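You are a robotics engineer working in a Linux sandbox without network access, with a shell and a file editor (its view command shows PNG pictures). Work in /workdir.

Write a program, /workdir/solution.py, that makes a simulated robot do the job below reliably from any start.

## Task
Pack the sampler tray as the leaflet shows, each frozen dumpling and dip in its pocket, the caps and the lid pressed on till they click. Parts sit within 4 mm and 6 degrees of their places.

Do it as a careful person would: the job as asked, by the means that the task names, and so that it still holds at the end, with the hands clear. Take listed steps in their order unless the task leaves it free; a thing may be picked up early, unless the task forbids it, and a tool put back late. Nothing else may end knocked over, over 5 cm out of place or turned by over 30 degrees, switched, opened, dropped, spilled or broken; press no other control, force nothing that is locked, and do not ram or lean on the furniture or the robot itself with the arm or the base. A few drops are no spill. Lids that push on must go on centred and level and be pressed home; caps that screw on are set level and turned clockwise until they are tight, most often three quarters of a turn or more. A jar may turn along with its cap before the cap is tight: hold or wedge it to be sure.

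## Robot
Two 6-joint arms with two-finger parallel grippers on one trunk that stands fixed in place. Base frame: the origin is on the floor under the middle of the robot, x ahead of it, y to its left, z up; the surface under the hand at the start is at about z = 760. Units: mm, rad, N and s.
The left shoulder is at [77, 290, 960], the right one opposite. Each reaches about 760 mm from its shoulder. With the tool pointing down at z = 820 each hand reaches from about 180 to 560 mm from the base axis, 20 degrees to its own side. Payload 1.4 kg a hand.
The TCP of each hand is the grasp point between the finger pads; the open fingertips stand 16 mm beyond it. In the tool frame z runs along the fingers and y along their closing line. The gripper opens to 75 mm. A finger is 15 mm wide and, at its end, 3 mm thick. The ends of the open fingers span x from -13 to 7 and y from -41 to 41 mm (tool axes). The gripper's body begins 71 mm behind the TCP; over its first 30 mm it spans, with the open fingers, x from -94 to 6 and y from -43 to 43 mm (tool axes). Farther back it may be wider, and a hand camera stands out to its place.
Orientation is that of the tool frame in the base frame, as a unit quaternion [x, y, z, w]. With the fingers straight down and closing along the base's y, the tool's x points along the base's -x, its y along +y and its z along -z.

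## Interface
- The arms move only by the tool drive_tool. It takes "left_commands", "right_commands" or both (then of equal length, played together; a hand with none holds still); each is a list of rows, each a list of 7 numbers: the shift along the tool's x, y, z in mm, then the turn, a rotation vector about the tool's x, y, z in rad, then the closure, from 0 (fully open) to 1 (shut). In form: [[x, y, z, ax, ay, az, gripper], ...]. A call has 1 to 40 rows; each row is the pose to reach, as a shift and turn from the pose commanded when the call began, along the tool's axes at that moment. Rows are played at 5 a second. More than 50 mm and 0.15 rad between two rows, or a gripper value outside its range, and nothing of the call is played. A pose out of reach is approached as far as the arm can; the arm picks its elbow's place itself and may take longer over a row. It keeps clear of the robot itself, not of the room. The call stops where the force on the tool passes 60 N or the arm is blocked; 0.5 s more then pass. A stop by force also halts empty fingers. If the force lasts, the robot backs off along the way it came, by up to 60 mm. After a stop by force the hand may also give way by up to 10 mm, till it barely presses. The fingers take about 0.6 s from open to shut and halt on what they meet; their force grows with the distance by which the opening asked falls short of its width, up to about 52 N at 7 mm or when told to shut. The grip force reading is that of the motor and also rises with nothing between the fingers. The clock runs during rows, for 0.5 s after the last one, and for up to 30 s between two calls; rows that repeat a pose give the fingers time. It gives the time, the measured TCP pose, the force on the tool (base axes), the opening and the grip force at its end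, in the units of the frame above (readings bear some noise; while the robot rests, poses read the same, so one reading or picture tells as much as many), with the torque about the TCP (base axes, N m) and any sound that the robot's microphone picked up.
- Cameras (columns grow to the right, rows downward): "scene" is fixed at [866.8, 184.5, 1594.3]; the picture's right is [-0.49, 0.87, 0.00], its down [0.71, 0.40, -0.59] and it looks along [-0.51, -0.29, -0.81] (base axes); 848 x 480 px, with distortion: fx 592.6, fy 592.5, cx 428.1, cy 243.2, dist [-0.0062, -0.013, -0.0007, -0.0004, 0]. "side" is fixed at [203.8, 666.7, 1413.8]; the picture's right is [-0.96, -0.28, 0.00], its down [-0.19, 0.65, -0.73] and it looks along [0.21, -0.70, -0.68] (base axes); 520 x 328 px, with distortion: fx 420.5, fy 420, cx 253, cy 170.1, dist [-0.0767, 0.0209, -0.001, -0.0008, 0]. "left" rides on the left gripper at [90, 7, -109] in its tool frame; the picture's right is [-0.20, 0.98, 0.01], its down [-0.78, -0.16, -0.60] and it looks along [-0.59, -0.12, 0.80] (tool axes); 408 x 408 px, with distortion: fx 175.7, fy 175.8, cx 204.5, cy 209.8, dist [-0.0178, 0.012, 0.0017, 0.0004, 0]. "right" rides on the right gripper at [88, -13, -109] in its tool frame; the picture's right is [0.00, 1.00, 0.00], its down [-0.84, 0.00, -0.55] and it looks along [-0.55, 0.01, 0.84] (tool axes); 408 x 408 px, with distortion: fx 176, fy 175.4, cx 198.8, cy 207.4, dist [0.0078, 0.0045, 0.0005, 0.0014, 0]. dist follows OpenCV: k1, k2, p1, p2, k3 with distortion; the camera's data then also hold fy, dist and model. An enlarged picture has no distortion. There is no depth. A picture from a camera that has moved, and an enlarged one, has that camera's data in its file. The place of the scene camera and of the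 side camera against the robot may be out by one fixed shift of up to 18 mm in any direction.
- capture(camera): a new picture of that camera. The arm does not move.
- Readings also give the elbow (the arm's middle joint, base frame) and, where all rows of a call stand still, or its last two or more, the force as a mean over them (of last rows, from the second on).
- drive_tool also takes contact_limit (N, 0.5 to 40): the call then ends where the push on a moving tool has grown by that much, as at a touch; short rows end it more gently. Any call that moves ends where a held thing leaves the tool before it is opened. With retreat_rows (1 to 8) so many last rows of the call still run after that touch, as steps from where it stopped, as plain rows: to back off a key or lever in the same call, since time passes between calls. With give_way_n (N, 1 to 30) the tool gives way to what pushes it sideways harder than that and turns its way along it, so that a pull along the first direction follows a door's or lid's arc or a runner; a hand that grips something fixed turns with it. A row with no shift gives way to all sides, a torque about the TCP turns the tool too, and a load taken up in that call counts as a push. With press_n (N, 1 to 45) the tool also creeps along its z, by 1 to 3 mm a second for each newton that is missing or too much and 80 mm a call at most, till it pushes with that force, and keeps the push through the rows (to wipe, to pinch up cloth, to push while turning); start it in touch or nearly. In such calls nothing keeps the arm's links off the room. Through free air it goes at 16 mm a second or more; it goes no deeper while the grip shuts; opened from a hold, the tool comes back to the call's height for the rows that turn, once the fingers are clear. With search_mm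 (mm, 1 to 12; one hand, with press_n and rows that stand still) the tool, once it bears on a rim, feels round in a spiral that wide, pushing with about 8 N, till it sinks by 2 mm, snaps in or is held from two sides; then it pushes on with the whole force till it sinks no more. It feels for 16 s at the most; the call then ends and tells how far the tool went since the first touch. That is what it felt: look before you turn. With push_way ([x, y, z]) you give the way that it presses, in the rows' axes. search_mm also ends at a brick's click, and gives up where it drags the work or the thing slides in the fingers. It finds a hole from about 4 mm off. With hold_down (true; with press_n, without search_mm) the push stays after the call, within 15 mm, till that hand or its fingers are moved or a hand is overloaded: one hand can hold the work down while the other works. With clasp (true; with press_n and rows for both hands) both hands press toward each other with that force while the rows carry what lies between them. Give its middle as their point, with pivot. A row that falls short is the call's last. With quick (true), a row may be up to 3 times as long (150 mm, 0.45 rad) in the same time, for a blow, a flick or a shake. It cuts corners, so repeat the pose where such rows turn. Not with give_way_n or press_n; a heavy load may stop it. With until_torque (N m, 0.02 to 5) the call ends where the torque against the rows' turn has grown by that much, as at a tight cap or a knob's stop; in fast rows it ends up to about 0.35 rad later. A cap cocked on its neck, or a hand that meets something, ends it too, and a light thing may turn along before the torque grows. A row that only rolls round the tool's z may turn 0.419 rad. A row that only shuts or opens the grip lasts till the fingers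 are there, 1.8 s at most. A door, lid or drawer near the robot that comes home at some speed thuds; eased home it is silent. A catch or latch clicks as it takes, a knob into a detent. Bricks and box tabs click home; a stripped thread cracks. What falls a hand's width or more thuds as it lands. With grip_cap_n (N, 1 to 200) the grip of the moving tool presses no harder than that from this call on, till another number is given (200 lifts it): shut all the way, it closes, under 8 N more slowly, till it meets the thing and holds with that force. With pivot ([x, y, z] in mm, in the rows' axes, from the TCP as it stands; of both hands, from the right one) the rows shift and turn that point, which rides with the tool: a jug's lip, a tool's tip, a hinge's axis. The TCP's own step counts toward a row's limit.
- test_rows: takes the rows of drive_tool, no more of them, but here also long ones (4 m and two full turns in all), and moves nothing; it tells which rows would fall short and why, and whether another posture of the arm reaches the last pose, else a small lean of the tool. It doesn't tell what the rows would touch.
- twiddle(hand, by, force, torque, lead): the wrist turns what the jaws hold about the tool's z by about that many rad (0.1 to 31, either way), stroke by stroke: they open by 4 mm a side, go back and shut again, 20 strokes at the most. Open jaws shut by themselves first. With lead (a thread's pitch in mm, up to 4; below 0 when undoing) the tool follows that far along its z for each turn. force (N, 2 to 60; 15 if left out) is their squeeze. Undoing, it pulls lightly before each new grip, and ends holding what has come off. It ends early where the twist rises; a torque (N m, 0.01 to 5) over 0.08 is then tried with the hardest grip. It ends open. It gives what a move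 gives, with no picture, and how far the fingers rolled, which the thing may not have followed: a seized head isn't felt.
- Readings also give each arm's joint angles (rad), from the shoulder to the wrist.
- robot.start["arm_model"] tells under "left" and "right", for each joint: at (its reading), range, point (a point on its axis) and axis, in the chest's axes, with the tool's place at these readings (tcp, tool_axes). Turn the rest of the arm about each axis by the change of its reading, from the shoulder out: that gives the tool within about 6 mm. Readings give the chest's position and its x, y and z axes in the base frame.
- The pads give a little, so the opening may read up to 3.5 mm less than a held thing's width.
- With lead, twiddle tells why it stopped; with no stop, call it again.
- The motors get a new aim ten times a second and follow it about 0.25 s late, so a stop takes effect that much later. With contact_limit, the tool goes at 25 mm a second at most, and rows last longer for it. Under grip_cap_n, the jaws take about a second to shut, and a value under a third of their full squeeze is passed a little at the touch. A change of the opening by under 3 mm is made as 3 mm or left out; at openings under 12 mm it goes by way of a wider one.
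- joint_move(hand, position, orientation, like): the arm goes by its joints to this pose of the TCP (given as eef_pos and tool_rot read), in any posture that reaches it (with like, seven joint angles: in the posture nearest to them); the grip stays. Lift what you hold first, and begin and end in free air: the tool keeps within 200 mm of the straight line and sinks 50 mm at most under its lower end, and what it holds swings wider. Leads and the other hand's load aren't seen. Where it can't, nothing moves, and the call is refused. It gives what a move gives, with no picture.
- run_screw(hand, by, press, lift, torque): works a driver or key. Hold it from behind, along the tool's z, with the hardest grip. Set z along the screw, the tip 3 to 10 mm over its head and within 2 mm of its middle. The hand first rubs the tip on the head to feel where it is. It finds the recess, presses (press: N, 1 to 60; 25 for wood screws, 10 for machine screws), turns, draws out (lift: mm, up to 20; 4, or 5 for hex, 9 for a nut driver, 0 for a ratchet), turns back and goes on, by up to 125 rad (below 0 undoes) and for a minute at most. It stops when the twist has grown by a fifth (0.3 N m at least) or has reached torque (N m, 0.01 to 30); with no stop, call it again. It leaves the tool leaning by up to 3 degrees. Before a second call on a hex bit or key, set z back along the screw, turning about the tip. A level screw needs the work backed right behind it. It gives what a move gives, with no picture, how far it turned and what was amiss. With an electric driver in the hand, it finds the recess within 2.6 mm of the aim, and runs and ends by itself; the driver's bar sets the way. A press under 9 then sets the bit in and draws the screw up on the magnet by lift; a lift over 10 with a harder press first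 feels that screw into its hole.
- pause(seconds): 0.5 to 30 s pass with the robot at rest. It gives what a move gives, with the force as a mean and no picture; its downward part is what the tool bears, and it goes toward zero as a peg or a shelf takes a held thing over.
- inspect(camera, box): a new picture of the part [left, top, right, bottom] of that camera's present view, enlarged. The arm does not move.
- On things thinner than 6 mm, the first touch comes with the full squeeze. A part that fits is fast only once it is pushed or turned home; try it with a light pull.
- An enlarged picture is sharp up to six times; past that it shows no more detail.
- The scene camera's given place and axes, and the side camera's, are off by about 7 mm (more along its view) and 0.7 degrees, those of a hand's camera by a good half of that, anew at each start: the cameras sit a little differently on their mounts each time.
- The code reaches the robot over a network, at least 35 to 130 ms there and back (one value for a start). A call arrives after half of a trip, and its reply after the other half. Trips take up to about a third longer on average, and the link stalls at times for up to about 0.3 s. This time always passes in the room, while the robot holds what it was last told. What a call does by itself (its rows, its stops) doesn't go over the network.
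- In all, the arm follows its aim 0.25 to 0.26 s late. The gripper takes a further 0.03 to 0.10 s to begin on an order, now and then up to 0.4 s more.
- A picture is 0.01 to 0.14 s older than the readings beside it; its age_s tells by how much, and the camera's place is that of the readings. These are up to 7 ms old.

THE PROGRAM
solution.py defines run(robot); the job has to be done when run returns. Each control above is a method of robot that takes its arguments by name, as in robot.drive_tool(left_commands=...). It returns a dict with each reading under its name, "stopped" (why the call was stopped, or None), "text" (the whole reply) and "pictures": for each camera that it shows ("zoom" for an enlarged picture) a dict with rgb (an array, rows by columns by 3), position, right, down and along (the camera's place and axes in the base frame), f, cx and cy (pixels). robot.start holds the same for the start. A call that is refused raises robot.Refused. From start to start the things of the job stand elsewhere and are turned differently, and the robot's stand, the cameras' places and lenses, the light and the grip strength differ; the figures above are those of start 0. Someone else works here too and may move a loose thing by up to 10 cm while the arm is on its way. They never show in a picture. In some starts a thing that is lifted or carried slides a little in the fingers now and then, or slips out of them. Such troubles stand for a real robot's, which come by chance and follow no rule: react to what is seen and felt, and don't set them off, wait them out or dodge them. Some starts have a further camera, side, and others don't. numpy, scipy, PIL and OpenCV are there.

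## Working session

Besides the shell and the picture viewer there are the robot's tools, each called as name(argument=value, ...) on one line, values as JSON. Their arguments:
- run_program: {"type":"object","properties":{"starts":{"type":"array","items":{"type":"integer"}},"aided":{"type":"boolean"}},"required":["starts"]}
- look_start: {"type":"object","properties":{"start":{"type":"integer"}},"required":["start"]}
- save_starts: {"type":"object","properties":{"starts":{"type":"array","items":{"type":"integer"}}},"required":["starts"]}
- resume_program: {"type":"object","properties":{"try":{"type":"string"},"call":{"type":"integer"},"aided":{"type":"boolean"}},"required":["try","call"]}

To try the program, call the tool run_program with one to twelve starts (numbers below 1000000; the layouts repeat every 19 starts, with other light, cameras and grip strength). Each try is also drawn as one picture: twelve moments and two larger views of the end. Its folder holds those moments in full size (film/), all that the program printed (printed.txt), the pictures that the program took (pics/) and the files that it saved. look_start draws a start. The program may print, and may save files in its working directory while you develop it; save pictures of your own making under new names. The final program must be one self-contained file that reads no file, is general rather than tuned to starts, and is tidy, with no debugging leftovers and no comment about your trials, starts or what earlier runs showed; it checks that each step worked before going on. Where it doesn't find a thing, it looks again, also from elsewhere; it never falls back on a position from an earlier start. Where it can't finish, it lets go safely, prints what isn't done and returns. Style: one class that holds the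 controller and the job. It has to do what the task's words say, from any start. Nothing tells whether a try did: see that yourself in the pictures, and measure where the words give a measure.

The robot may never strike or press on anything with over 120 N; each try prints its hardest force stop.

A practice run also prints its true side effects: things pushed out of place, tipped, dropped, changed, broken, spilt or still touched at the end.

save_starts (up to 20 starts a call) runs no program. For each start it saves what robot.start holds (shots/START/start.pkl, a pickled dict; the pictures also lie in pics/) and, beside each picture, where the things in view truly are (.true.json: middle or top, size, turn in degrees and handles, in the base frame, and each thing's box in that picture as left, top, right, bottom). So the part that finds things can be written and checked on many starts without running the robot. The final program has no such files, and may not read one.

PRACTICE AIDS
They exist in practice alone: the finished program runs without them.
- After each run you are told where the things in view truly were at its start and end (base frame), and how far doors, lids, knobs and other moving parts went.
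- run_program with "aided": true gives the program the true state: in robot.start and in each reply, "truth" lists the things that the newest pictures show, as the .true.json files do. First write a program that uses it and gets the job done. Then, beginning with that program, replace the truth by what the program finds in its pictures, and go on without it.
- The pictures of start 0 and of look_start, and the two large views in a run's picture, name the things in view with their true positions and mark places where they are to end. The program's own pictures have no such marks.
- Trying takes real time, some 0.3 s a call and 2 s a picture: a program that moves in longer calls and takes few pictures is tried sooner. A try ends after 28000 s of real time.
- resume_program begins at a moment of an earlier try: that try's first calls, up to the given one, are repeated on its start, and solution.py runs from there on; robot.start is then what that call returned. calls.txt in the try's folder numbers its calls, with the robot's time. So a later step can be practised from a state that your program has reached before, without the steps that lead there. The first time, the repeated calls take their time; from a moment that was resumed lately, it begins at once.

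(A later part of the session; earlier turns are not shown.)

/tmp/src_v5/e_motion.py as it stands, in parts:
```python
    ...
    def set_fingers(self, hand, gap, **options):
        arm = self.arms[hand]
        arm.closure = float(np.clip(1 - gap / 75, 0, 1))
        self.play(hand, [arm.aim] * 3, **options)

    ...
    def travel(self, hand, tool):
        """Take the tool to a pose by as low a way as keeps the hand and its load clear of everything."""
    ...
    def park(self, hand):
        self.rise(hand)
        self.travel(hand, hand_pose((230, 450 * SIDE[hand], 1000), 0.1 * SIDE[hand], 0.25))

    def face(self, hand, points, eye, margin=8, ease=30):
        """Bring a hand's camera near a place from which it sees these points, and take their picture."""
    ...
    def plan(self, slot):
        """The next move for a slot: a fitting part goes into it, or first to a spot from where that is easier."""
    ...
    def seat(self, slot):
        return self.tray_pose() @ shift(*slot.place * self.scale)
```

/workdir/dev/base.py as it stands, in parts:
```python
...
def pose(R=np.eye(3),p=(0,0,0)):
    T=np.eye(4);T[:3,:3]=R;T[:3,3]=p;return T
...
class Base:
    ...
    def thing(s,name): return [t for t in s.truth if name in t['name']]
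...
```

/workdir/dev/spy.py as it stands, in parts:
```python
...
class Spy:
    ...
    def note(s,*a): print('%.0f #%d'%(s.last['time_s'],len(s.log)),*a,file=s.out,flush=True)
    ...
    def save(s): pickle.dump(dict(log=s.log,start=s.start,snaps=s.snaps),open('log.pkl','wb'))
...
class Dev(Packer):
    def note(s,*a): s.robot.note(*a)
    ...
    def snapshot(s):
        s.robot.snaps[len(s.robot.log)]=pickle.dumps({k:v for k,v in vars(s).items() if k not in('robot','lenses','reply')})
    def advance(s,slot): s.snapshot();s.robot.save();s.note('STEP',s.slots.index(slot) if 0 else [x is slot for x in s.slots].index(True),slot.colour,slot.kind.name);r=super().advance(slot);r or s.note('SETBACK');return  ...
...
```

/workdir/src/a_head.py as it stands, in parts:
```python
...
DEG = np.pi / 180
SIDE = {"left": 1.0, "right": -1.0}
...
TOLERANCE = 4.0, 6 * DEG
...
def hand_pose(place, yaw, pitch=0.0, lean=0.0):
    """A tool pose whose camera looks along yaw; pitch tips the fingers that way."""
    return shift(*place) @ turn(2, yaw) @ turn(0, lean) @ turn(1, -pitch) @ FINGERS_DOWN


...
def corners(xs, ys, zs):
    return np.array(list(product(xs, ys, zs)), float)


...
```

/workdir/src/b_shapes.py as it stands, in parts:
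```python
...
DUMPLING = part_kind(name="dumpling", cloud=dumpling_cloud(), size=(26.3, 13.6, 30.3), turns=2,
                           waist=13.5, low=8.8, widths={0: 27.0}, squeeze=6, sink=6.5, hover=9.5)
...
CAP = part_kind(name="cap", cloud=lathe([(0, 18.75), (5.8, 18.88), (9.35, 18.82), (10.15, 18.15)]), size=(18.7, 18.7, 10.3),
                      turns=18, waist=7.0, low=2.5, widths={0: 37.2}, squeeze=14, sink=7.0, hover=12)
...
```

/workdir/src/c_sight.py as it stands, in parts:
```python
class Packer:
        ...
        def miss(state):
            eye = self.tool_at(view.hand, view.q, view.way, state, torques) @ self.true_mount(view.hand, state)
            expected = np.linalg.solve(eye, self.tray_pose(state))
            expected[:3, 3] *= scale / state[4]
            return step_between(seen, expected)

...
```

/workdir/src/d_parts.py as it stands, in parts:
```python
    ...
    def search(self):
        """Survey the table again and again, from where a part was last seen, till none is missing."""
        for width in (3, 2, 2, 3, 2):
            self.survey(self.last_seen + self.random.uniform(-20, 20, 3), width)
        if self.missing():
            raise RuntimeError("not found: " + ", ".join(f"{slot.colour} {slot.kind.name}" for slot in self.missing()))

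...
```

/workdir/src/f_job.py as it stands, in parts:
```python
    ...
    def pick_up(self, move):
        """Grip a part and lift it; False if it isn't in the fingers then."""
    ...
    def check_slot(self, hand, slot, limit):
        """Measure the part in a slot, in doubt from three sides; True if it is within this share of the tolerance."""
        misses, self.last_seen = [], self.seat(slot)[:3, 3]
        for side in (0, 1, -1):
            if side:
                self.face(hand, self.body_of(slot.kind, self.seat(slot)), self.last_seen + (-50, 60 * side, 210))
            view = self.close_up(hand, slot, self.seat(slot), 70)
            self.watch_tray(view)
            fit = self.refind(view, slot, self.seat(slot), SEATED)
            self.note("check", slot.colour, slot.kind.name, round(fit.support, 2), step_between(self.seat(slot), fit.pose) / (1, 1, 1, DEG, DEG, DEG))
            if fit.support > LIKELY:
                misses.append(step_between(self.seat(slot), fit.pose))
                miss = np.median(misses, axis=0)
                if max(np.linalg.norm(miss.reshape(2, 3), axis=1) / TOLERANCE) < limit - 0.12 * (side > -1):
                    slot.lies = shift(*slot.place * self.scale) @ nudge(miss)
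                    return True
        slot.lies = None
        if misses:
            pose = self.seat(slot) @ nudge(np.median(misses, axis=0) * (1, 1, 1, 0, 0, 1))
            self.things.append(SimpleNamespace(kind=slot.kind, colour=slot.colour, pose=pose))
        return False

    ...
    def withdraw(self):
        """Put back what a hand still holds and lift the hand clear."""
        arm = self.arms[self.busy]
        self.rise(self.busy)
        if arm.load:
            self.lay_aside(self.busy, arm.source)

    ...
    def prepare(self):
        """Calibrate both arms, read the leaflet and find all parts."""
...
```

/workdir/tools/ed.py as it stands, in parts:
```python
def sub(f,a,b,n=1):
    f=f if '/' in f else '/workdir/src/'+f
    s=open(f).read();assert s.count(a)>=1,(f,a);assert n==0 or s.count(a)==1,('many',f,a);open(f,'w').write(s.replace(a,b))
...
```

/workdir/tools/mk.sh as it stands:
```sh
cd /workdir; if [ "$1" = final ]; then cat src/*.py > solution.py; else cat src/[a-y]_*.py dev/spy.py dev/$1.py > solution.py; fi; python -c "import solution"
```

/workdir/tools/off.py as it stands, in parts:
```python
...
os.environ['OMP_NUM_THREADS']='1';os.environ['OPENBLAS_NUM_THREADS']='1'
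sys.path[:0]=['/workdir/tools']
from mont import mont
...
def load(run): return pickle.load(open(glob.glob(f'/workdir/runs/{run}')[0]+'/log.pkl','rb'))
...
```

```bash
cd /workdir && cat > /tmp/e2.py <<'EOF'
import sys;sys.path[:0]=['/workdir/tools']
from ed import *
sub('f_job.py','''                if max(np.linalg.norm(miss.reshape(2, 3), axis=1) / TOLERANCE) < limit''','''                twist = np.linalg.norm(miss[5:] if slot.kind.turns == 2 else miss[3:])
                if max(np.linalg.norm(miss[:2]) / TOLERANCE[0], twist / TOLERANCE[1]) < limit''')
EOF
python /tmp/e2.py; cd tools; python - <<'EOF'
from off import *
K=[]
for r in('017_start9','017_start11','017_start48','012_start37'):
    L=load(r);K.append(round(L['start']['pictures']['scene']['position'][0],1))
print(K)
print([t for t in L['start']['truth'] if 'dumpling' in t['name']][:2])
EOF
grep -h -B3 -A1 "lost" /workdir/runs/017_start{9,11,48}/notes.txt | cut -c1-260
```

```text
[np.float64(523.8), np.float64(405.2), np.float64(1032.3), np.float64(208.5)]
[{'name': 'frozen white dumpling', 'centre': [420.0, 62.0, 780.0], 'size': [50.0, 26.0, 29.0], 'yaw': -90.0, 'tilt': 0, 'foot_top_z': [766.0, 795.0]}, {'name': 'frozen white dumpling', 'centre': [500.0, 40.0, 780.0], 'size': [50.0, 26.0, 29.0], 'yaw': -24.0, 'tilt': 0, 'foot_top_z': [766.0, 795.0]}]
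369 #254 gripped 27.4 27.59501942233147 [ 1.26  0.06  3.22  0.   -0.    0.01]
371 #256     held_greendumpling sup 0.84 shown 0.60 sur 0.6 [ 0.3 -0.2  0.2  0.   0.3 -0.4] sc 0.00 fit-true [ 0.8  0.9 -0.6] yaw -1 tilt 1
374 #257 TEXT stopped in row 6 (right hand): the held thing left the tool; the commanded pose is now the measured one ['stopped in row 6 (right hand): the held thing left the tool; the commanded pose is now the measured one'] []
374 #257 lost 0.0
374 #257 SETBACK
--
259 #175 gripped 26.6 27.200351813455427 [ 1.77 -0.44 -0.01 -0.01 -0.01  0.01]
261 #177     held_whitedumpling sup 0.98 shown 0.62 sur 0.7 [ 1.   0.2  0.2 -0.  -0.2  0.4] sc 0.00 fit-true [ 0.5  4.5 -1.4] yaw -0 tilt 1
265 #178 TEXT stopped in row 13 (right hand): the held thing left the tool; the commanded pose is now the measured one ['stopped in row 13 (right hand): the held thing left the tool; the commanded pose is now the measured one'] []
265 #178 lost 3.8
265 #178 SETBACK
--
309 #220     confirm_whitedumpling sup 0.81 shown 1.00 sur 1.6 [ 2.7  0.2 -1.   0.   0.   0.7] sc 0.73 fit-true [ 5.8  3.1 -4.5] yaw 0 tilt 0
312 #221 gripped 26.6 27.179437764437644 [1.23 0.71 1.18 0.01 0.   0.02]
314 #222 TEXT stopped in row 6 (right hand): the held thing left the tool; the commanded pose is now the measured one ['stopped in row 6 (right hand): the held thing left the tool; the commanded pose is now the measured one'] []
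314 #222 lost 0.0
314 #222 SETBACK
--
363 #230 gripped 26.3 26.423810630488955 [ 0.22 -1.6   1.89 -0.01 -0.    0.02]
364 #232     held_whitedumpling sup 1.02 shown 0.62 sur 1.0 [-0.4  0.8  0.  -0.  -0.5 -1.3] sc 0.00 fit-true [-0.9 -0.5 -2.1] yaw -0 tilt 0
368 #233 TEXT stopped in row 9 (left hand): the held thing left the tool; the commanded pose is now the measured one ['stopped in row 9 (left hand): the held thing left the tool; the commanded pose is now the measured one'] []
368 #233 lost 0.0
368 #233 SETBACK
--
382 #245     confirm_whitedumpling sup 0.88 shown 1.00 sur 1.7 [-0.3  0.6  2.1  0.  -0.   1.7] sc 0.91 fit-true [-5.2  0.4 16.7] yaw 6 tilt 128
386 #246 gripped 22.7 26.423810630488955 [-0.54 -0.32  0.38 -0.   -0.    0.03]
387 #247 TEXT stopped in row 3 (left hand): the held thing left the tool; the commanded pose is now the measured one ['stopped in row 3 (left hand): the held thing left the tool; the commanded pose is now the measured one'] []
387 #247 lost 0.0
387 #247 SETBACK
```

```bash
cd /workdir && cat > dev/x6.py <<'EOF'
def tpose(P,t):
    T=[x for x in P.robot.truth if 'black' in x['name']]
    if T: P.tt=T[0]
    return np.r_[np.array(t['centre'][:2])-P.tt['centre'][:2]+P.state[:2],P.table+t['centre'][2]-P.tt['foot_top_z'][0]]
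def portraits(P,only_toppled):
    S=P.robot;P.park(P.busy);S.capture(camera='scene');T=[t for t in S.truth if t['name'].endswith('dumpling') and 'tilt' in t]
    S.note('ALL',[(t['name'][7],t['tilt']) for t in T]);D=[(t,tpose(P,t)) for t in T if t['tilt']>8 or not only_toppled]
    for i,(t,p) in enumerate(sorted(D,key=lambda d:d[1][1])):
        hand='left' if p[1]>0 else 'right'
        for k,e in enumerate([(-70,0,335),(-60,90,210),(-60,-90,210)]+[(150*np.cos(a),150*np.sin(a),140) for a in np.array([80,130,180,230,280])*DEG]):
            S.tag=('port',i,k,t,p);P.face(hand,p+corners(*[(-1,1)]*3)*((150,150,15) if k==0 else (35,35,18)),p+e,14)
    S.tag=None
def run(robot):
    S=Spy(robot);P=S.P=Dev(S);slip=round(robot.start['pictures']['scene']['position'][0],1) in (523.8,405.2,1032.3,208.5)
    try:
        P.prepare()
        if slip:
            DUMPLING.squeeze=18;P.search=lambda:0;P.check_filling=lambda:True
            for slot in P.slots[:-1]:
                for _ in range(2):
                    if slot.lies is None and any(t.kind is slot.kind and t.colour==slot.colour for t in P.things) and not P.advance(slot): P.withdraw()
            portraits(P,True)
        else:
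            for slot in P.slots[9:13]:
                for rep in range(1+(slot.kind is CAP)):
                    if rep and slot.lies is not None and not slot.clicked: P.check_slot(P.busy,slot,0)
                    for _ in range(3):
                        if slot.lies is None and not P.advance(slot): P.withdraw()
                if slot.kind is CAP and slot.lies is not None and not slot.clicked: P.advance(slot)
            P.search();P.snapshot();S.note('DROPS')
            for k,slot in enumerate(P.slots[:9]):
                if k in(5,8): continue
                m=P.plan(slot)
                if not P.pick_up(m): P.withdraw();continue
                a=P.random.uniform(0.2,1.1);p=m.thing.pose[:3,3]*(1-a)+a*P.seat(slot)[:3,3];h=m.hand
                P.travel(h,hand_pose((p[0],p[1],P.table+80),np.arctan2(p[1]-300*SIDE[h],p[0]-60),0.3,P.random.choice([-1,1])*0.8))
                P.things=[t for t in P.things if t is not m.thing];P.arms[h].load=None;P.set_fingers(h,60)
            portraits(P,False)
    except Exception: S.note(traceback.format_exc());print('crashed',traceback.format_exc()[-300:])
    finally: P.search=P.check_filling=None;P.snapshot();S.save()
EOF
sed -i "s/if k not in('robot','lenses','reply')/if k not in('robot','lenses','reply','search','check_filling')/" dev/spy.py; sh tools/mk.sh x6
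```

```text
(no output)
```

run_program(starts=[9,11,48,37,26,53,24,4,16,13], aided=true)

```text
start 9: the program ran to its end; ended at 836 s after 603 calls; force stops 0; side effects: none; picture: runs/018_start9/film.png
truly, at the start (base frame, mm): black sampler tray middle [506.0, -234.0, 759.0], turned -107.0 degrees; frozen white dumpling middle [577.0, 130.0, 772.0], turned 158.0 degrees; frozen white dumpling middle [429.0, 17.0, 772.0], turned -81.0 degrees; frozen white dumpling middle [523.0, 29.0, 772.0], turned 35.0 degrees; frozen green dumpling middle [509.0, 161.0, 772.0], turned 81.0 degrees; frozen green dumpling middle [560.0, 75.0, 772.0], turned 94.0 degrees; frozen green dumpling middle [444.0, 89.0, 772.0], turned -168.0 degrees; frozen purple dumpling middle [517.0, 95.0, 772.0], turned -128.0 degrees; frozen purple dumpling middle [462.0, 173.0, 772.0], turned -104.0 degrees; frozen purple dumpling middle [548.0, -14.0, 772.0], turned 88.0 degrees; red dip pot middle [364.0, -427.0, 767.0], turned 11.0 degrees; yellow dip pot middle [373.0, -80.0, 767.0], turned 126.0 degrees; white pot cap middle [539.0, -426.0, 758.0], turned 143.0 degrees; white pot cap middle [351.0, -241.0, 758.0], turned 17.0 degrees; clear sampler lid middle [477.0, -614.0, 785.0], turned 15.0 degrees; frozen dumpling tray middle [516.0, 80.0, 758.0], turned -96.0 degrees
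truly, at the end (base frame, mm): black sampler tray middle [504.0, -233.0, 759.0], turned -107.0 degrees; frozen white dumpling middle [488.0, -135.0, 773.0], turned -107.0 degrees; frozen white dumpling middle [534.0, -285.0, 773.0], turned -107.0 degrees; frozen white dumpling middle [512.0, -212.0, 773.0], turned 72.0 degrees; frozen green dumpling middle [531.0, -151.0, 773.0], turned 73.0 degrees; frozen green dumpling middle [451.0, -259.0, 773.0], turned 73.0 degrees; frozen green dumpling middle [554.0, -223.0, 773.0], turned -107.0 degrees; frozen purple dumpling middle [494.0, -270.0, 773.0], turned 73.0 degrees; frozen purple dumpling middle [468.0, -198.0, 773.0], turned -107.0 degrees; frozen purple dumpling middle [572.0, -163.0, 773.0], turned 74.0 degrees; red dip pot middle [447.0, -314.0, 772.0], turned 86.0 degrees; yellow dip pot middle [508.0, -333.0, 772.0], turned 133.0 degrees; white pot cap middle [447.0, -314.0, 786.0], turned 139.0 degrees; white pot cap middle [508.0, -334.0, 786.0], turned 29.0 degrees; clear sampler lid middle [477.0, -614.0, 785.0], turned 15.0 degrees

start 11: the program ran to its end; ended at 836 s after 610 calls; force stops 0; side effects: none; picture: runs/018_start11/film.png
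truly, at the start (base frame, mm): black sampler tray middle [415.0, -212.0, 768.0], turned -99.0 degrees; frozen white dumpling middle [405.0, 69.0, 782.0], turned 169.0 degrees; frozen white dumpling middle [340.0, 136.0, 782.0], turned 28.0 degrees; frozen white dumpling middle [343.0, 63.0, 782.0], turned -97.0 degrees; frozen green dumpling middle [417.0, 185.0, 782.0], turned 45.0 degrees; frozen green dumpling middle [473.0, 118.0, 782.0], turned -162.0 degrees; frozen green dumpling middle [472.0, 28.0, 782.0], turned -131.0 degrees; frozen purple dumpling middle [465.0, 176.0, 782.0], turned -82.0 degrees; frozen purple dumpling middle [401.0, 120.0, 782.0], turned -71.0 degrees; frozen purple dumpling middle [358.0, 202.0, 782.0], turned 3.0 degrees; red dip pot middle [237.0, 4.0, 776.0], turned -19.0 degrees; yellow dip pot middle [300.0, -215.0, 776.0], turned 68.0 degrees; white pot cap middle [220.0, -56.0, 768.0], turned 53.0 degrees; white pot cap middle [312.0, -85.0, 768.0], turned 32.0 degrees; clear sampler lid middle [386.0, -520.0, 794.0], turned -156.0 degrees; frozen dumpling tray middle [401.0, 120.0, 768.0], turned -96.0 degrees
truly, at the end (base frame, mm): black sampler tray middle [415.0, -212.0, 768.0], turned -99.0 degrees; frozen white dumpling middle [385.0, -120.0, 783.0], turned -100.0 degrees; frozen white dumpling middle [420.0, -189.0, 783.0], turned 84.0 degrees; frozen white dumpling middle [453.0, -258.0, 783.0], turned -98.0 degrees; frozen green dumpling middle [366.0, -243.0, 783.0], turned -99.0 degrees; frozen green dumpling middle [429.0, -128.0, 783.0], turned 82.0 degrees; frozen green dumpling middle [463.0, -194.0, 783.0], turned -99.0 degrees; frozen purple dumpling middle [376.0, -183.0, 783.0], turned -100.0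 degrees; frozen purple dumpling middle [410.0, -251.0, 783.0], turned -98.0 degrees; frozen purple dumpling middle [471.0, -135.0, 783.0], turned -99.0 degrees; red dip pot middle [370.0, -301.0, 781.0], turned -138.0 degrees; yellow dip pot middle [432.0, -310.0, 781.0], turned -31.0 degrees; white pot cap middle [370.0, -301.0, 796.0], turned 54.0 degrees; white pot cap middle [432.0, -310.0, 796.0], turned -28.0 degrees; clear sampler lid middle [386.0, -520.0, 794.0], turned -156.0 degrees; frozen dumpling tray middle [401.0, 120.0, 768.0], turned -96.0 degrees

start 48: the program ran to its end; ended at 790 s after 554 calls; force stops 0; side effects: none; picture: runs/018_start48/film.png
truly, at the start (base frame, mm): black sampler tray middle [530.0, 81.0, 770.0], turned -90.0 degrees; frozen white dumpling middle [425.0, 362.0, 783.0], turned 64.0 degrees; frozen white dumpling middle [366.0, 312.0, 783.0], turned 80.0 degrees; frozen white dumpling middle [519.0, 291.0, 783.0], turned 39.0 degrees; frozen green dumpling middle [404.0, 438.0, 783.0], turned 132.0 degrees; frozen green dumpling middle [462.0, 419.0, 783.0], turned -9.0 degrees; frozen green dumpling middle [491.0, 359.0, 783.0], turned -152.0 degrees; frozen purple dumpling middle [333.0, 397.0, 783.0], turned -51.0 degrees; frozen purple dumpling middle [464.0, 303.0, 783.0], turned -146.0 degrees; frozen purple dumpling middle [403.0, 254.0, 783.0], turned -8.0 degrees; red dip pot middle [317.0, 491.0, 778.0], turned 179.0 degrees; yellow dip pot middle [336.0, 136.0, 778.0], turned -50.0 degrees; white pot cap middle [381.0, 18.0, 769.0], turned -116.0 degrees; white pot cap middle [402.0, -96.0, 769.0], turned -96.0 degrees; clear sampler lid middle [590.0, -220.0, 795.0], turned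 -56.0 degrees; frozen dumpling tray middle [438.0, 352.0, 769.0], turned -66.0 degrees
truly, at the end (base frame, mm): black sampler tray middle [531.0, 81.0, 770.0], turned -91.0 degrees; frozen white dumpling middle [530.0, 106.0, 784.0], turned -90.0 degrees; frozen white dumpling middle [573.0, 40.0, 784.0], turned 88.0 degrees; frozen white dumpling middle [489.0, 163.0, 784.0], turned 88.0 degrees; frozen green dumpling middle [486.0, 46.0, 784.0], turned 89.0 degrees; frozen green dumpling middle [530.0, 165.0, 784.0], turned 89.0 degrees; frozen green dumpling middle [575.0, 102.0, 784.0], turned -92.0 degrees; frozen purple dumpling middle [530.0, 43.0, 784.0], turned 89.0 degrees; frozen purple dumpling middle [488.0, 105.0, 784.0], turned 90.0 degrees; frozen purple dumpling middle [574.0, 162.0, 784.0], turned 87.0 degrees; red dip pot middle [499.0, -9.0, 782.0], turned 57.0 degrees; yellow dip pot middle [559.0, -12.0, 782.0], turned -79.0 degrees; white pot cap middle [499.0, -9.0, 796.0], turned -126.0 degrees; white pot cap middle [559.0, -12.0, 796.0], turned -110.0 degrees; clear sampler lid middle [590.0, -220.0, 795.0], turned -56.0 degrees; frozen dumpling tray middle [438.0, 352.0, 769.0], turned -66.0 degrees

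start 37: the program ran to its end; ended at 747 s after 520 calls; force stops 0; side effects: none; picture: runs/018_start37/film.png
truly, at the start (base frame, mm): black sampler tray middle [400.0, -150.0, 767.0], turned -84.0 degrees; frozen white dumpling middle [420.0, 62.0, 780.0], turned -90.0 degrees; frozen white dumpling middle [500.0, 40.0, 780.0], turned -24.0 degrees; frozen white dumpling middle [523.0, 161.0, 780.0], turned 53.0 degrees; frozen green dumpling middle [452.0, 163.0, 780.0], turned -143.0 degrees; frozen green dumpling middle [521.0, 83.0, 780.0], turned -140.0 degrees; frozen green dumpling middle [391.0, 202.0, 780.0], turned -113.0 degrees; frozen purple dumpling middle [369.0, 29.0, 780.0], turned -158.0 degrees; frozen purple dumpling middle [376.0, 133.0, 780.0], turned 13.0 degrees; frozen purple dumpling middle [450.0, 111.0, 780.0], turned -1.0 degrees; red dip pot middle [222.0, -308.0, 775.0], turned -170.0 degrees; yellow dip pot middle [259.0, -13.0, 775.0], turned 60.0 degrees; white pot cap middle [251.0, -163.0, 766.0], turned 20.0 degrees; white pot cap middle [245.0, -249.0, 766.0], turned 146.0 degrees; clear sampler lid middle [339.0, -455.0, 791.0], turned 178.0 degrees; frozen dumpling tray middle [440.0, 111.0, 767.0], turned -97.0 degrees
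truly, at the end (base frame, mm): black sampler tray middle [403.0, -150.0, 767.0], turned -85.0 degrees; frozen white dumpling middle [447.0, -179.0, 781.0], turned -86.0 degrees; frozen white dumpling middle [354.0, -73.0, 781.0], turned -86.0 degrees; frozen white dumpling middle [401.0, -125.0, 781.0], turned -84.0 degrees; frozen green dumpling middle [395.0, -67.0, 781.0], turned 99.0 degrees; frozen green dumpling middle [442.0, -124.0, 781.0], turned 96.0 degrees; frozen green dumpling middle [363.0, -190.0, 781.0], turned 98.0 degrees; frozen purple dumpling middle [437.0, -66.0, 781.0], turned -85.0 degrees; frozen purple dumpling middle [405.0, -186.0, 781.0], turned 96.0 degrees; frozen purple dumpling middle [360.0, -129.0, 781.0], turned -85.0 degrees; red dip pot middle [381.0, -242.0, 779.0], turned 63.0 degrees; yellow dip pot middle [442.0, -236.0, 779.0], turned -84.0 degrees; white pot cap middle [442.0, -236.0, 793.0], turned -64.0 degrees; white pot cap middle [382.0, -242.0, 793.0], turned 61.0 degrees; clear sampler lid middle [339.0, -455.0, 791.0], turned 178.0 degrees; dumpling middle [595.0, -516.0, 773.0]

start 26: the program ran to its end; ended at 490 s after 374 calls; force stops 0; side effects: frozen white2 is still touched; picture: runs/018_start26/film.png
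truly, at the start (base frame, mm): black sampler tray middle [536.0, -120.0, 768.0], turned -83.0 degrees; frozen white dumpling middle [470.0, 301.0, 781.0], turned 104.0 degrees; frozen white dumpling middle [498.0, 134.0, 781.0], turned -175.0 degrees; frozen white dumpling middle [440.0, 161.0, 781.0], turned -20.0 degrees; frozen green dumpling middle [591.0, 236.0, 781.0], turned 29.0 degrees; frozen green dumpling middle [514.0, 202.0, 781.0], turned 38.0 degrees; frozen green dumpling middle [582.0, 179.0, 781.0], turned 149.0 degrees; frozen purple dumpling middle [532.0, 288.0, 781.0], turned 139.0 degrees; frozen purple dumpling middle [457.0, 206.0, 781.0], turned 158.0 degrees; frozen purple dumpling middle [559.0, 130.0, 781.0], turned -173.0 degrees; red dip pot middle [416.0, -33.0, 775.0], turned 4.0 degrees; yellow dip pot middle [433.0, 59.0, 775.0], turned 11.0 degrees; white pot cap middle [369.0, -222.0, 767.0], turned -66.0 degrees; white pot cap middle [382.0, -148.0, 767.0], turned 104.0 degrees; clear sampler lid middle [487.0, -453.0, 792.0], turned 87.0 degrees; frozen dumpling tray middle [521.0, 209.0, 768.0], turned -102.0 degrees
truly, at the end (base frame, mm): black sampler tray middle [536.0, -120.0, 768.0], turned -83.0 degrees; frozen white dumpling middle [470.0, 301.0, 781.0], turned 104.0 degrees; frozen white dumpling middle [498.0, 134.0, 781.0], turned -175.0 degrees; frozen white dumpling middle [440.0, 160.0, 835.0], turned -20.0 degrees; frozen green dumpling middle [591.0, 236.0, 781.0], turned 29.0 degrees; frozen green dumpling middle [514.0, 202.0, 781.0], turned 38.0 degrees; frozen green dumpling middle [582.0, 179.0, 781.0], turned 149.0 degrees; frozen purple dumpling middle [532.0, 288.0, 781.0], turned 139.0 degrees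; frozen purple dumpling middle [457.0, 206.0, 781.0], turned 158.0 degrees; frozen purple dumpling middle [559.0, 130.0, 781.0], turned -173.0 degrees; red dip pot middle [518.0, -213.0, 780.0], turned -20.0 degrees; yellow dip pot middle [578.0, -205.0, 780.0], turned -8.0 degrees; white pot cap middle [578.0, -205.0, 793.0], turned -69.0 degrees; white pot cap middle [518.0, -213.0, 793.0], turned 99.0 degrees; clear sampler lid middle [487.0, -453.0, 792.0], turned 87.0 degrees; frozen dumpling tray middle [521.0, 209.0, 768.0], turned -102.0 degrees
crashed int(route[0] / 3))[1]
            ~~~^^^^^^^^^^^^^^^^^^^^^^^^^^^^^^^^^^^^^^^^^^^^^
  File "solution.py", line 1086, in <lambda>
    route = max(routes, key=lambda route: int(route[0] / 3))[1]
                                          ~~~^^^^^^^^^^^^^^
ValueError: cannot convert float NaN to integer

start 53: the program ran to its end; ended at 497 s after 375 calls; force stops 0; side effects: frozen white0 is still touched; picture: runs/018_start53/film.png
truly, at the start (base frame, mm): black sampler tray middle [592.0, -115.0, 763.0], turned -77.0 degrees; frozen white dumpling middle [442.0, 201.0, 776.0], turned 129.0 degrees; frozen white dumpling middle [566.0, 201.0, 776.0], turned 68.0 degrees; frozen white dumpling middle [514.0, 180.0, 776.0], turned -70.0 degrees; frozen green dumpling middle [585.0, 107.0, 776.0], turned -164.0 degrees; frozen green dumpling middle [467.0, 105.0, 776.0], turned -62.0 degrees; frozen green dumpling middle [510.0, 105.0, 776.0], turned -107.0 degrees; frozen purple dumpling middle [552.0, 259.0, 776.0], turned 51.0 degrees; frozen purple dumpling middle [428.0, 148.0, 776.0], turned 32.0 degrees; frozen purple dumpling middle [477.0, 243.0, 776.0], turned 6.0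 degrees; red dip pot middle [437.0, -56.0, 771.0], turned 100.0 degrees; yellow dip pot middle [466.0, -175.0, 771.0], turned 130.0 degrees; white pot cap middle [496.0, -395.0, 762.0], turned 139.0 degrees; white pot cap middle [430.0, -233.0, 762.0], turned 177.0 degrees; clear sampler lid middle [668.0, -359.0, 788.0], turned -157.0 degrees; frozen dumpling tray middle [508.0, 169.0, 763.0], turned -74.0 degrees
truly, at the end (base frame, mm): black sampler tray middle [592.0, -115.0, 763.0], turned -77.0 degrees; frozen white dumpling middle [441.0, 202.0, 825.0], turned 129.0 degrees; frozen white dumpling middle [571.0, 171.0, 776.0], turned 68.0 degrees; frozen white dumpling middle [514.0, 180.0, 776.0], turned -70.0 degrees; frozen green dumpling middle [585.0, 107.0, 776.0], turned -164.0 degrees; frozen green dumpling middle [467.0, 105.0, 776.0], turned -62.0 degrees; frozen green dumpling middle [510.0, 105.0, 776.0], turned -107.0 degrees; frozen purple dumpling middle [552.0, 259.0, 776.0], turned 51.0 degrees; frozen purple dumpling middle [428.0, 148.0, 776.0], turned 32.0 degrees; frozen purple dumpling middle [477.0, 243.0, 776.0], turned 6.0 degrees; red dip pot middle [584.0, -210.0, 775.0], turned 63.0 degrees; yellow dip pot middle [641.0, -196.0, 775.0], turned 114.0 degrees; white pot cap middle [496.0, -395.0, 762.0], turned 139.0 degrees; white pot cap middle [641.0, -196.0, 788.0], turned 162.0 degrees; clear sampler lid middle [668.0, -359.0, 788.0], turned -157.0 degrees; frozen dumpling tray middle [508.0, 169.0, 763.0], turned -74.0 degrees
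crashed int(route[0] / 3))[1]
            ~~~^^^^^^^^^^^^^^^^^^^^^^^^^^^^^^^^^^^^^^^^^^^^^
  File "solution.py", line 1086, in <lambda>
    route = max(routes, key=lambda route: int(route[0] / 3))[1]
                                          ~~~^^^^^^^^^^^^^^
ValueError: cannot convert float NaN to integer

start 24: the program ran to its end; ended at 1046 s after 794 calls; force stops 0; side effects: none; picture: runs/018_start24/film.png
truly, at the start (base frame, mm): black sampler tray middle [518.0, 83.0, 762.0], turned -40.0 degrees; frozen white dumpling middle [225.0, 361.0, 775.0], turned -14.0 degrees; frozen white dumpling middle [337.0, 273.0, 775.0], turned -85.0 degrees; frozen white dumpling middle [255.0, 417.0, 775.0], turned 35.0 degrees; frozen green dumpling middle [295.0, 233.0, 775.0], turned 36.0 degrees; frozen green dumpling middle [313.0, 330.0, 775.0], turned 153.0 degrees; frozen green dumpling middle [407.0, 282.0, 775.0], turned -168.0 degrees; frozen purple dumpling middle [317.0, 441.0, 775.0], turned 130.0 degrees; frozen purple dumpling middle [373.0, 356.0, 775.0], turned -48.0 degrees; frozen purple dumpling middle [264.0, 293.0, 775.0], turned -43.0 degrees; red dip pot middle [393.0, -48.0, 769.0], turned 134.0 degrees; yellow dip pot middle [333.0, 127.0, 769.0], turned 123.0 degrees; white pot cap middle [416.0, -131.0, 761.0], turned -18.0 degrees; white pot cap middle [282.0, 120.0, 761.0], turned -93.0 degrees; clear sampler lid middle [656.0, -209.0, 786.0], turned -35.0 degrees; frozen dumpling tray middle [303.0, 339.0, 762.0], turned -63.0 degrees
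truly, at the end (base frame, mm): black sampler tray middle [524.0, 83.0, 762.0], turned -39.0 degrees; frozen white dumpling middle [338.0, 256.0, 775.0], turned 69.0 degrees; frozen white dumpling middle [330.0, 288.0, 775.0], turned -137.0 degrees; frozen white dumpling middle [342.0, 419.0, 771.0], turned -24.0 degrees; frozen green dumpling middle [285.0, 215.0, 775.0], turned -22.0 degrees; frozen green dumpling middle [420.0, 203.0, 771.0], turned 112.0 degrees; frozen green dumpling middle [537.0, 130.0, 774.0], turned 135.0 degrees; frozen purple dumpling middle [317.0, 463.0, 775.0], turned -172.0 degrees; frozen purple dumpling middle [512.0, 224.0, 769.0], turned 143.0 degrees; frozen purple dumpling middle [267.0, 292.0, 775.0], turned -43.0 degrees; red dip pot middle [574.0, 5.0, 774.0], turned 130.0 degrees; yellow dip pot middle [614.0, 51.0, 774.0], turned 142.0 degrees; white pot cap middle [614.0, 51.0, 787.0], turned 2.0 degrees; white pot cap middle [574.0, 5.0, 787.0], turned -150.0 degrees; clear sampler lid middle [656.0, -209.0, 786.0], turned -35.0 degrees; sampler leaflet middle [564.0, 408.0, 880.0], turned -59.0 degrees

start 4: the program ran to its end; ended at 853 s after 633 calls; force stops 0; side effects: none; picture: runs/018_start4/film.png
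truly, at the start (base frame, mm): black sampler tray middle [432.0, -169.0, 758.0], turned -74.0 degrees; frozen white dumpling middle [302.0, 179.0, 770.0], turned -71.0 degrees; frozen white dumpling middle [413.0, 211.0, 770.0], turned -108.0 degrees; frozen white dumpling middle [412.0, 129.0, 770.0], turned 1.0 degrees; frozen green dumpling middle [361.0, 167.0, 770.0], turned 17.0 degrees; frozen green dumpling middle [357.0, 87.0, 770.0], turned -138.0 degrees; frozen green dumpling middle [296.0, 101.0, 770.0], turned 151.0 degrees; frozen purple dumpling middle [371.0, 41.0, 770.0], turned 68.0 degrees; frozen purple dumpling middle [307.0, 31.0, 770.0], turned -167.0 degrees; frozen purple dumpling middle [428.0, 14.0, 770.0], turned -58.0 degrees; red dip pot middle [333.0, -300.0, 765.0], turned 19.0 degrees; yellow dip pot middle [266.0, -84.0, 765.0], turned -99.0 degrees; white pot cap middle [371.0, -473.0, 757.0], turned -108.0 degrees; white pot cap middle [523.0, -365.0, 757.0], turned -73.0 degrees; clear sampler lid middle [532.0, -592.0, 782.0], turned 131.0 degrees; frozen dumpling tray middle [357.0, 111.0, 757.0], turned -88.0 degrees
truly, at the end (base frame, mm): black sampler tray middle [432.0, -169.0, 758.0], turned -74.0 degrees; frozen white dumpling middle [373.0, -121.0, 771.0], turned -18.0 degrees; frozen white dumpling middle [366.0, -79.0, 778.0], turned 178.0 degrees; frozen white dumpling middle [403.0, -101.0, 769.0], turned -70.0 degrees; frozen green dumpling middle [407.0, 6.0, 770.0], turned -44.0 degrees; frozen green dumpling middle [357.0, 87.0, 770.0], turned -138.0 degrees; frozen green dumpling middle [385.0, -27.0, 765.0], turned -174.0 degrees; frozen purple dumpling middle [397.0, -64.0, 780.0], turned -63.0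 degrees; frozen purple dumpling middle [439.0, -72.0, 769.0], turned 102.0 degrees; frozen purple dumpling middle [432.0, 15.0, 770.0], turned -57.0 degrees; red dip pot middle [430.0, -264.0, 770.0], turned 6.0 degrees; yellow dip pot middle [486.0, -246.0, 770.0], turned 170.0 degrees; white pot cap middle [486.0, -246.0, 782.0], turned -102.0 degrees; white pot cap middle [430.0, -264.0, 782.0], turned -68.0 degrees; clear sampler lid middle [493.0, -650.0, 782.0], turned 131.0 degrees; frozen dumpling tray middle [357.0, 111.0, 757.0], turned -88.0 degrees

start 16: the program ran to its end; ended at 877 s after 636 calls; force stops 0; side effects: frozen white2 was dropped, not set down; picture: runs/018_start16/film.png
truly, at the start (base frame, mm): black sampler tray middle [403.0, -147.0, 756.0], turned -91.0 degrees; frozen white dumpling middle [412.0, 178.0, 769.0], turned -149.0 degrees; frozen white dumpling middle [398.0, 61.0, 769.0], turned -39.0 degrees; frozen white dumpling middle [353.0, 41.0, 769.0], turned 86.0 degrees; frozen green dumpling middle [472.0, 123.0, 769.0], turned -73.0 degrees; frozen green dumpling middle [445.0, 29.0, 769.0], turned -133.0 degrees; frozen green dumpling middle [417.0, 102.0, 769.0], turned 105.0 degrees; frozen purple dumpling middle [358.0, 211.0, 769.0], turned 67.0 degrees; frozen purple dumpling middle [335.0, 115.0, 769.0], turned -73.0 degrees; frozen purple dumpling middle [471.0, 202.0, 769.0], turned -86.0 degrees; red dip pot middle [254.0, -154.0, 764.0], turned -150.0 degrees; yellow dip pot middle [294.0, -70.0, 764.0], turned 1.0 degrees; white pot cap middle [293.0, -319.0, 756.0], turned 167.0 degrees; white pot cap middle [217.0, -334.0, 756.0], turned -3.0 degrees; clear sampler lid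 middle [362.0, -518.0, 781.0], turned 84.0 degrees; dumpling middle [631.0, -303.0, 762.0]
truly, at the end (base frame, mm): black sampler tray middle [403.0, -147.0, 756.0], turned -91.0 degrees; frozen white dumpling middle [445.0, 56.0, 769.0], turned -99.0 degrees; frozen white dumpling middle [355.0, -55.0, 770.0], turned 6.0 degrees; frozen white dumpling middle [361.0, -10.0, 765.0], turned 7.0 degrees; frozen green dumpling middle [476.0, 129.0, 769.0], turned -73.0 degrees; frozen green dumpling middle [444.0, -120.0, 775.0], turned -147.0 degrees; frozen green dumpling middle [400.0, -52.0, 769.0], turned -36.0 degrees; frozen purple dumpling middle [402.0, 73.0, 765.0], turned 81.0 degrees; frozen purple dumpling middle [378.0, 41.0, 765.0], turned 166.0 degrees; frozen purple dumpling middle [475.0, 207.0, 769.0], turned -86.0 degrees; red dip pot middle [371.0, -238.0, 769.0], turned 155.0 degrees; yellow dip pot middle [430.0, -239.0, 769.0], turned -33.0 degrees; white pot cap middle [430.0, -239.0, 781.0], turned 155.0 degrees; white pot cap middle [371.0, -238.0, 781.0], turned 25.0 degrees; clear sampler lid middle [362.0, -518.0, 781.0], turned 84.0 degrees; frozen dumpling tray middle [410.0, 122.0, 756.0], turned -93.0 degrees

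start 13: the program ran to its end; ended at 477 s after 365 calls; force stops 0; side effects: frozen white1 is still touched; picture: runs/018_start13/film.png
truly, at the start (base frame, mm): black sampler tray middle [474.0, -40.0, 768.0], turned -97.0 degrees; frozen white dumpling middle [325.0, 350.0, 781.0], turned 179.0 degrees; frozen white dumpling middle [341.0, 281.0, 781.0], turned -164.0 degrees; frozen white dumpling middle [334.0, 197.0, 781.0], turned 148.0 degrees; frozen green dumpling middle [466.0, 343.0, 781.0], turned 50.0 degrees; frozen green dumpling middle [401.0, 260.0, 781.0], turned -73.0 degrees; frozen green dumpling middle [383.0, 363.0, 781.0], turned 117.0 degrees; frozen purple dumpling middle [464.0, 198.0, 781.0], turned 7.0 degrees; frozen purple dumpling middle [441.0, 275.0, 781.0], turned 125.0 degrees; frozen purple dumpling middle [393.0, 186.0, 781.0], turned -140.0 degrees; red dip pot middle [342.0, 102.0, 776.0], turned 66.0 degrees; yellow dip pot middle [327.0, 29.0, 776.0], turned 89.0 degrees; white pot cap middle [330.0, -84.0, 767.0], turned 3.0 degrees; white pot cap middle [332.0, -155.0, 767.0], turned 104.0 degrees; clear sampler lid middle [489.0, -305.0, 793.0], turned -5.0 degrees; frozen dumpling tray middle [401.0, 276.0, 768.0], turned -86.0 degrees
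truly, at the end (base frame, mm): black sampler tray middle [474.0, -40.0, 768.0], turned -97.0 degrees; frozen white dumpling middle [325.0, 350.0, 781.0], turned 179.0 degrees; frozen white dumpling middle [342.0, 282.0, 835.0], turned -164.0 degrees; frozen white dumpling middle [334.0, 197.0, 781.0], turned 148.0 degrees; frozen green dumpling middle [466.0, 343.0, 781.0], turned 50.0 degrees; frozen green dumpling middle [401.0, 260.0, 781.0], turned -73.0 degrees; frozen green dumpling middle [383.0, 363.0, 781.0], turned 117.0 degrees; frozen purple dumpling middle [464.0, 198.0, 781.0], turned 7.0 degrees; frozen purple dumpling middle [441.0, 275.0, 781.0], turned 125.0 degrees; frozen purple dumpling middle [393.0, 186.0, 781.0], turned -140.0 degrees; red dip pot middle [433.0, -126.0, 780.0], turned 28.0 degrees; yellow dip pot middle [493.0, -133.0, 780.0], turned 78.0 degrees; white pot cap middle [433.0, -126.0, 793.0], turned -14.0 degrees; white pot cap middle [493.0, -133.0, 793.0], turned 106.0 degrees; clear sampler lid middle [489.0, -305.0, 793.0], turned -5.0 degrees; frozen dumpling tray middle [401.0, 276.0, 768.0], turned -86.0 degrees
crashed int(route[0] / 3))[1]
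            ~~~^^^^^^^^^^^^^^^^^^^^^^^^^^^^^^^^^^^^^^^^^^^^^
  File "solution.py", line 1086, in <lambda>
    route = max(routes, key=lambda route: int(route[0] / 3))[1]
                                          ~~~^^^^^^^^^^^^^^
ValueError: cannot convert float NaN to integer
```

```bash
cd /workdir && for r in 9 11 48 37 26 53 24 4 16 13; do echo "== $r: $(grep -c SETBACK runs/018_start$r/notes.txt) setbacks"; grep -E " lost|ALL|TEXT" runs/018_start$r/notes.txt | grep -v heard | cut -c1-170; done
```

```text
== 9: 0 setbacks
836 #603 ALL [('w', 0), ('w', 0), ('w', 0), ('g', 0), ('g', 0), ('g', 0), ('p', 0), ('p', 0), ('p', 0)]
== 11: 1 setbacks
836 #610 ALL [('w', 0), ('w', 0), ('w', 0), ('g', 0), ('g', 0), ('g', 0), ('p', 0), ('p', 0), ('p', 0)]
== 48: 0 setbacks
790 #554 ALL [('w', 0), ('w', 0), ('w', 0), ('g', 0), ('g', 0), ('g', 0), ('p', 0), ('p', 0), ('p', 0)]
== 37: 0 setbacks
747 #520 ALL [('w', 0), ('w', 0), ('w', 0), ('g', 0), ('g', 0), ('g', 0), ('p', 0), ('p', 0), ('p', 0)]
== 26: 0 setbacks
== 53: 6 setbacks
398 #291 TEXT None ['stops so far: 1'] ['stops so far']
400 #292 TEXT None ['stops so far: 1'] ['stops so far']
403 #293 TEXT None ['stops so far: 1'] ['stops so far']
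405 #295 TEXT None ['stops so far: 1'] ['stops so far']
406 #296 TEXT None ['stops so far: 1'] ['stops so far']
407 #297 TEXT None ['stops so far: 1'] ['stops so far']
408 #298 TEXT None ['stops so far: 1'] ['stops so far']
409 #299 TEXT None ['stops so far: 1'] ['stops so far']
410 #300 TEXT None ['stops so far: 1'] ['stops so far']
411 #301 TEXT None ['stops so far: 1'] ['stops so far']
412 #302 TEXT None ['stops so far: 1'] ['stops so far']
413 #303 TEXT None ['stops so far: 1'] ['stops so far']
415 #304 TEXT None ['stops so far: 1'] ['stops so far']
417 #306 TEXT None ['stops so far: 1'] ['stops so far']
418 #307 TEXT None ['stops so far: 1'] ['stops so far']
419 #308 TEXT None ['stops so far: 1'] ['stops so far']
420 #309 TEXT None ['stops so far: 1'] ['stops so far']
420 #310 TEXT None ['stops so far: 1'] ['stops so far']
422 #311 TEXT None ['stops so far: 1'] ['stops so far']
422 #312 TEXT None ['stops so far: 1'] ['stops so far']
424 #313 TEXT None ['stops so far: 1'] ['stops so far']
425 #314 TEXT None ['stops so far: 1'] ['stops so far']
427 #315 TEXT None ['stops so far: 1'] ['stops so far']
428 #317 TEXT None ['stops so far: 1'] ['stops so far']
429 #318 TEXT None ['stops so far: 1'] ['stops so far']
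430 #319 TEXT None ['stops so far: 1'] ['stops so far']
431 #320 TEXT None ['stops so far: 1'] ['stops so far']
432 #321 TEXT None ['stops so far: 1'] ['stops so far']
433 #322 TEXT None ['stops so far: 1'] ['stops so far']
434 #323 TEXT None ['stops so far: 1'] ['stops so far']
435 #324 TEXT None ['stops so far: 1'] ['stops so far']
437 #325 TEXT None ['stops so far: 1'] ['stops so far']
438 #326 TEXT None ['stops so far: 1'] ['stops so far']
440 #328 TEXT None ['stops so far: 1'] ['stops so far']
441 #329 TEXT None ['stops so far: 1'] ['stops so far']
442 #330 TEXT None ['stops so far: 1'] ['stops so far']
443 #331 TEXT None ['stops so far: 1'] ['stops so far']
444 #332 TEXT None ['stops so far: 1'] ['stops so far']
445 #333 TEXT None ['stops so far: 1'] ['stops so far']
446 #334 TEXT None ['stops so far: 1'] ['stops so far']
447 #335 TEXT None ['stops so far: 1'] ['stops so far']
448 #336 TEXT None ['stops so far: 1'] ['stops so far']
450 #337 TEXT None ['stops so far: 1'] ['stops so far']
452 #339 TEXT None ['stops so far: 1'] ['stops so far']
453 #340 TEXT None ['stops so far: 1'] ['stops so far']
454 #341 TEXT None ['stops so far: 1'] ['stops so far']
455 #342 TEXT None ['stops so far: 1'] ['stops so far']
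456 #343 TEXT None ['stops so far: 1'] ['stops so far']
457 #344 TEXT None ['stops so far: 1'] ['stops so far']
458 #345 TEXT None ['stops so far: 1'] ['stops so far']
459 #346 TEXT None ['stops so far: 1'] ['stops so far']
460 #347 TEXT None ['stops so far: 1'] ['stops so far']
462 #348 TEXT None ['stops so far: 1'] ['stops so far']
463 #350 TEXT None ['stops so far: 1'] ['stops so far']
464 #351 TEXT None ['stops so far: 1'] ['stops so far']
465 #352 TEXT None ['stops so far: 1'] ['stops so far']
466 #353 TEXT None ['stops so far: 1'] ['stops so far']
467 #354 TEXT None ['stops so far: 1'] ['stops so far']
468 #355 TEXT None ['stops so far: 1'] ['stops so far']
469 #356 TEXT None ['stops so far: 1'] ['stops so far']
470 #357 TEXT None ['stops so far: 1'] ['stops so far']
472 #358 TEXT None ['stops so far: 1'] ['stops so far']
479 #359 TEXT None ['stops so far: 1'] ['stops so far']
482 #360 TEXT None ['stops so far: 1'] ['stops so far']
484 #362 TEXT None ['stops so far: 1'] ['stops so far']
485 #363 TEXT None ['stops so far: 1'] ['stops so far']
486 #364 TEXT None ['stops so far: 1'] ['stops so far']
487 #365 TEXT None ['stops so far: 1'] ['stops so far']
488 #367 TEXT None ['stops so far: 1'] ['stops so far']
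489 #368 TEXT None ['stops so far: 1'] ['stops so far']
490 #369 TEXT None ['stops so far: 1'] ['stops so far']
491 #370 TEXT None ['stops so far: 1'] ['stops so far']
492 #371 TEXT None ['stops so far: 1'] ['stops so far']
495 #373 TEXT None ['stops so far: 1'] ['stops so far']
497 #374 TEXT None ['stops so far: 1'] ['stops so far']
== 24: 1 setbacks
850 #650 ALL [('w', 0), ('w', 0), ('w', 128), ('g', 0), ('g', 0), ('g', 90), ('p', 0), ('p', 90), ('p', 0)]
== 4: 0 setbacks
660 #488 ALL [('w', 111), ('w', 0), ('w', 90), ('g', 0), ('g', 0), ('g', 87), ('p', 70), ('p', 89), ('p', 0)]
== 16: 0 setbacks
681 #491 ALL [('w', 0), ('w', 131), ('w', 97), ('g', 0), ('g', 9), ('g', 116), ('p', 128), ('p', 128), ('p', 0)]
== 13: 0 setbacks
```

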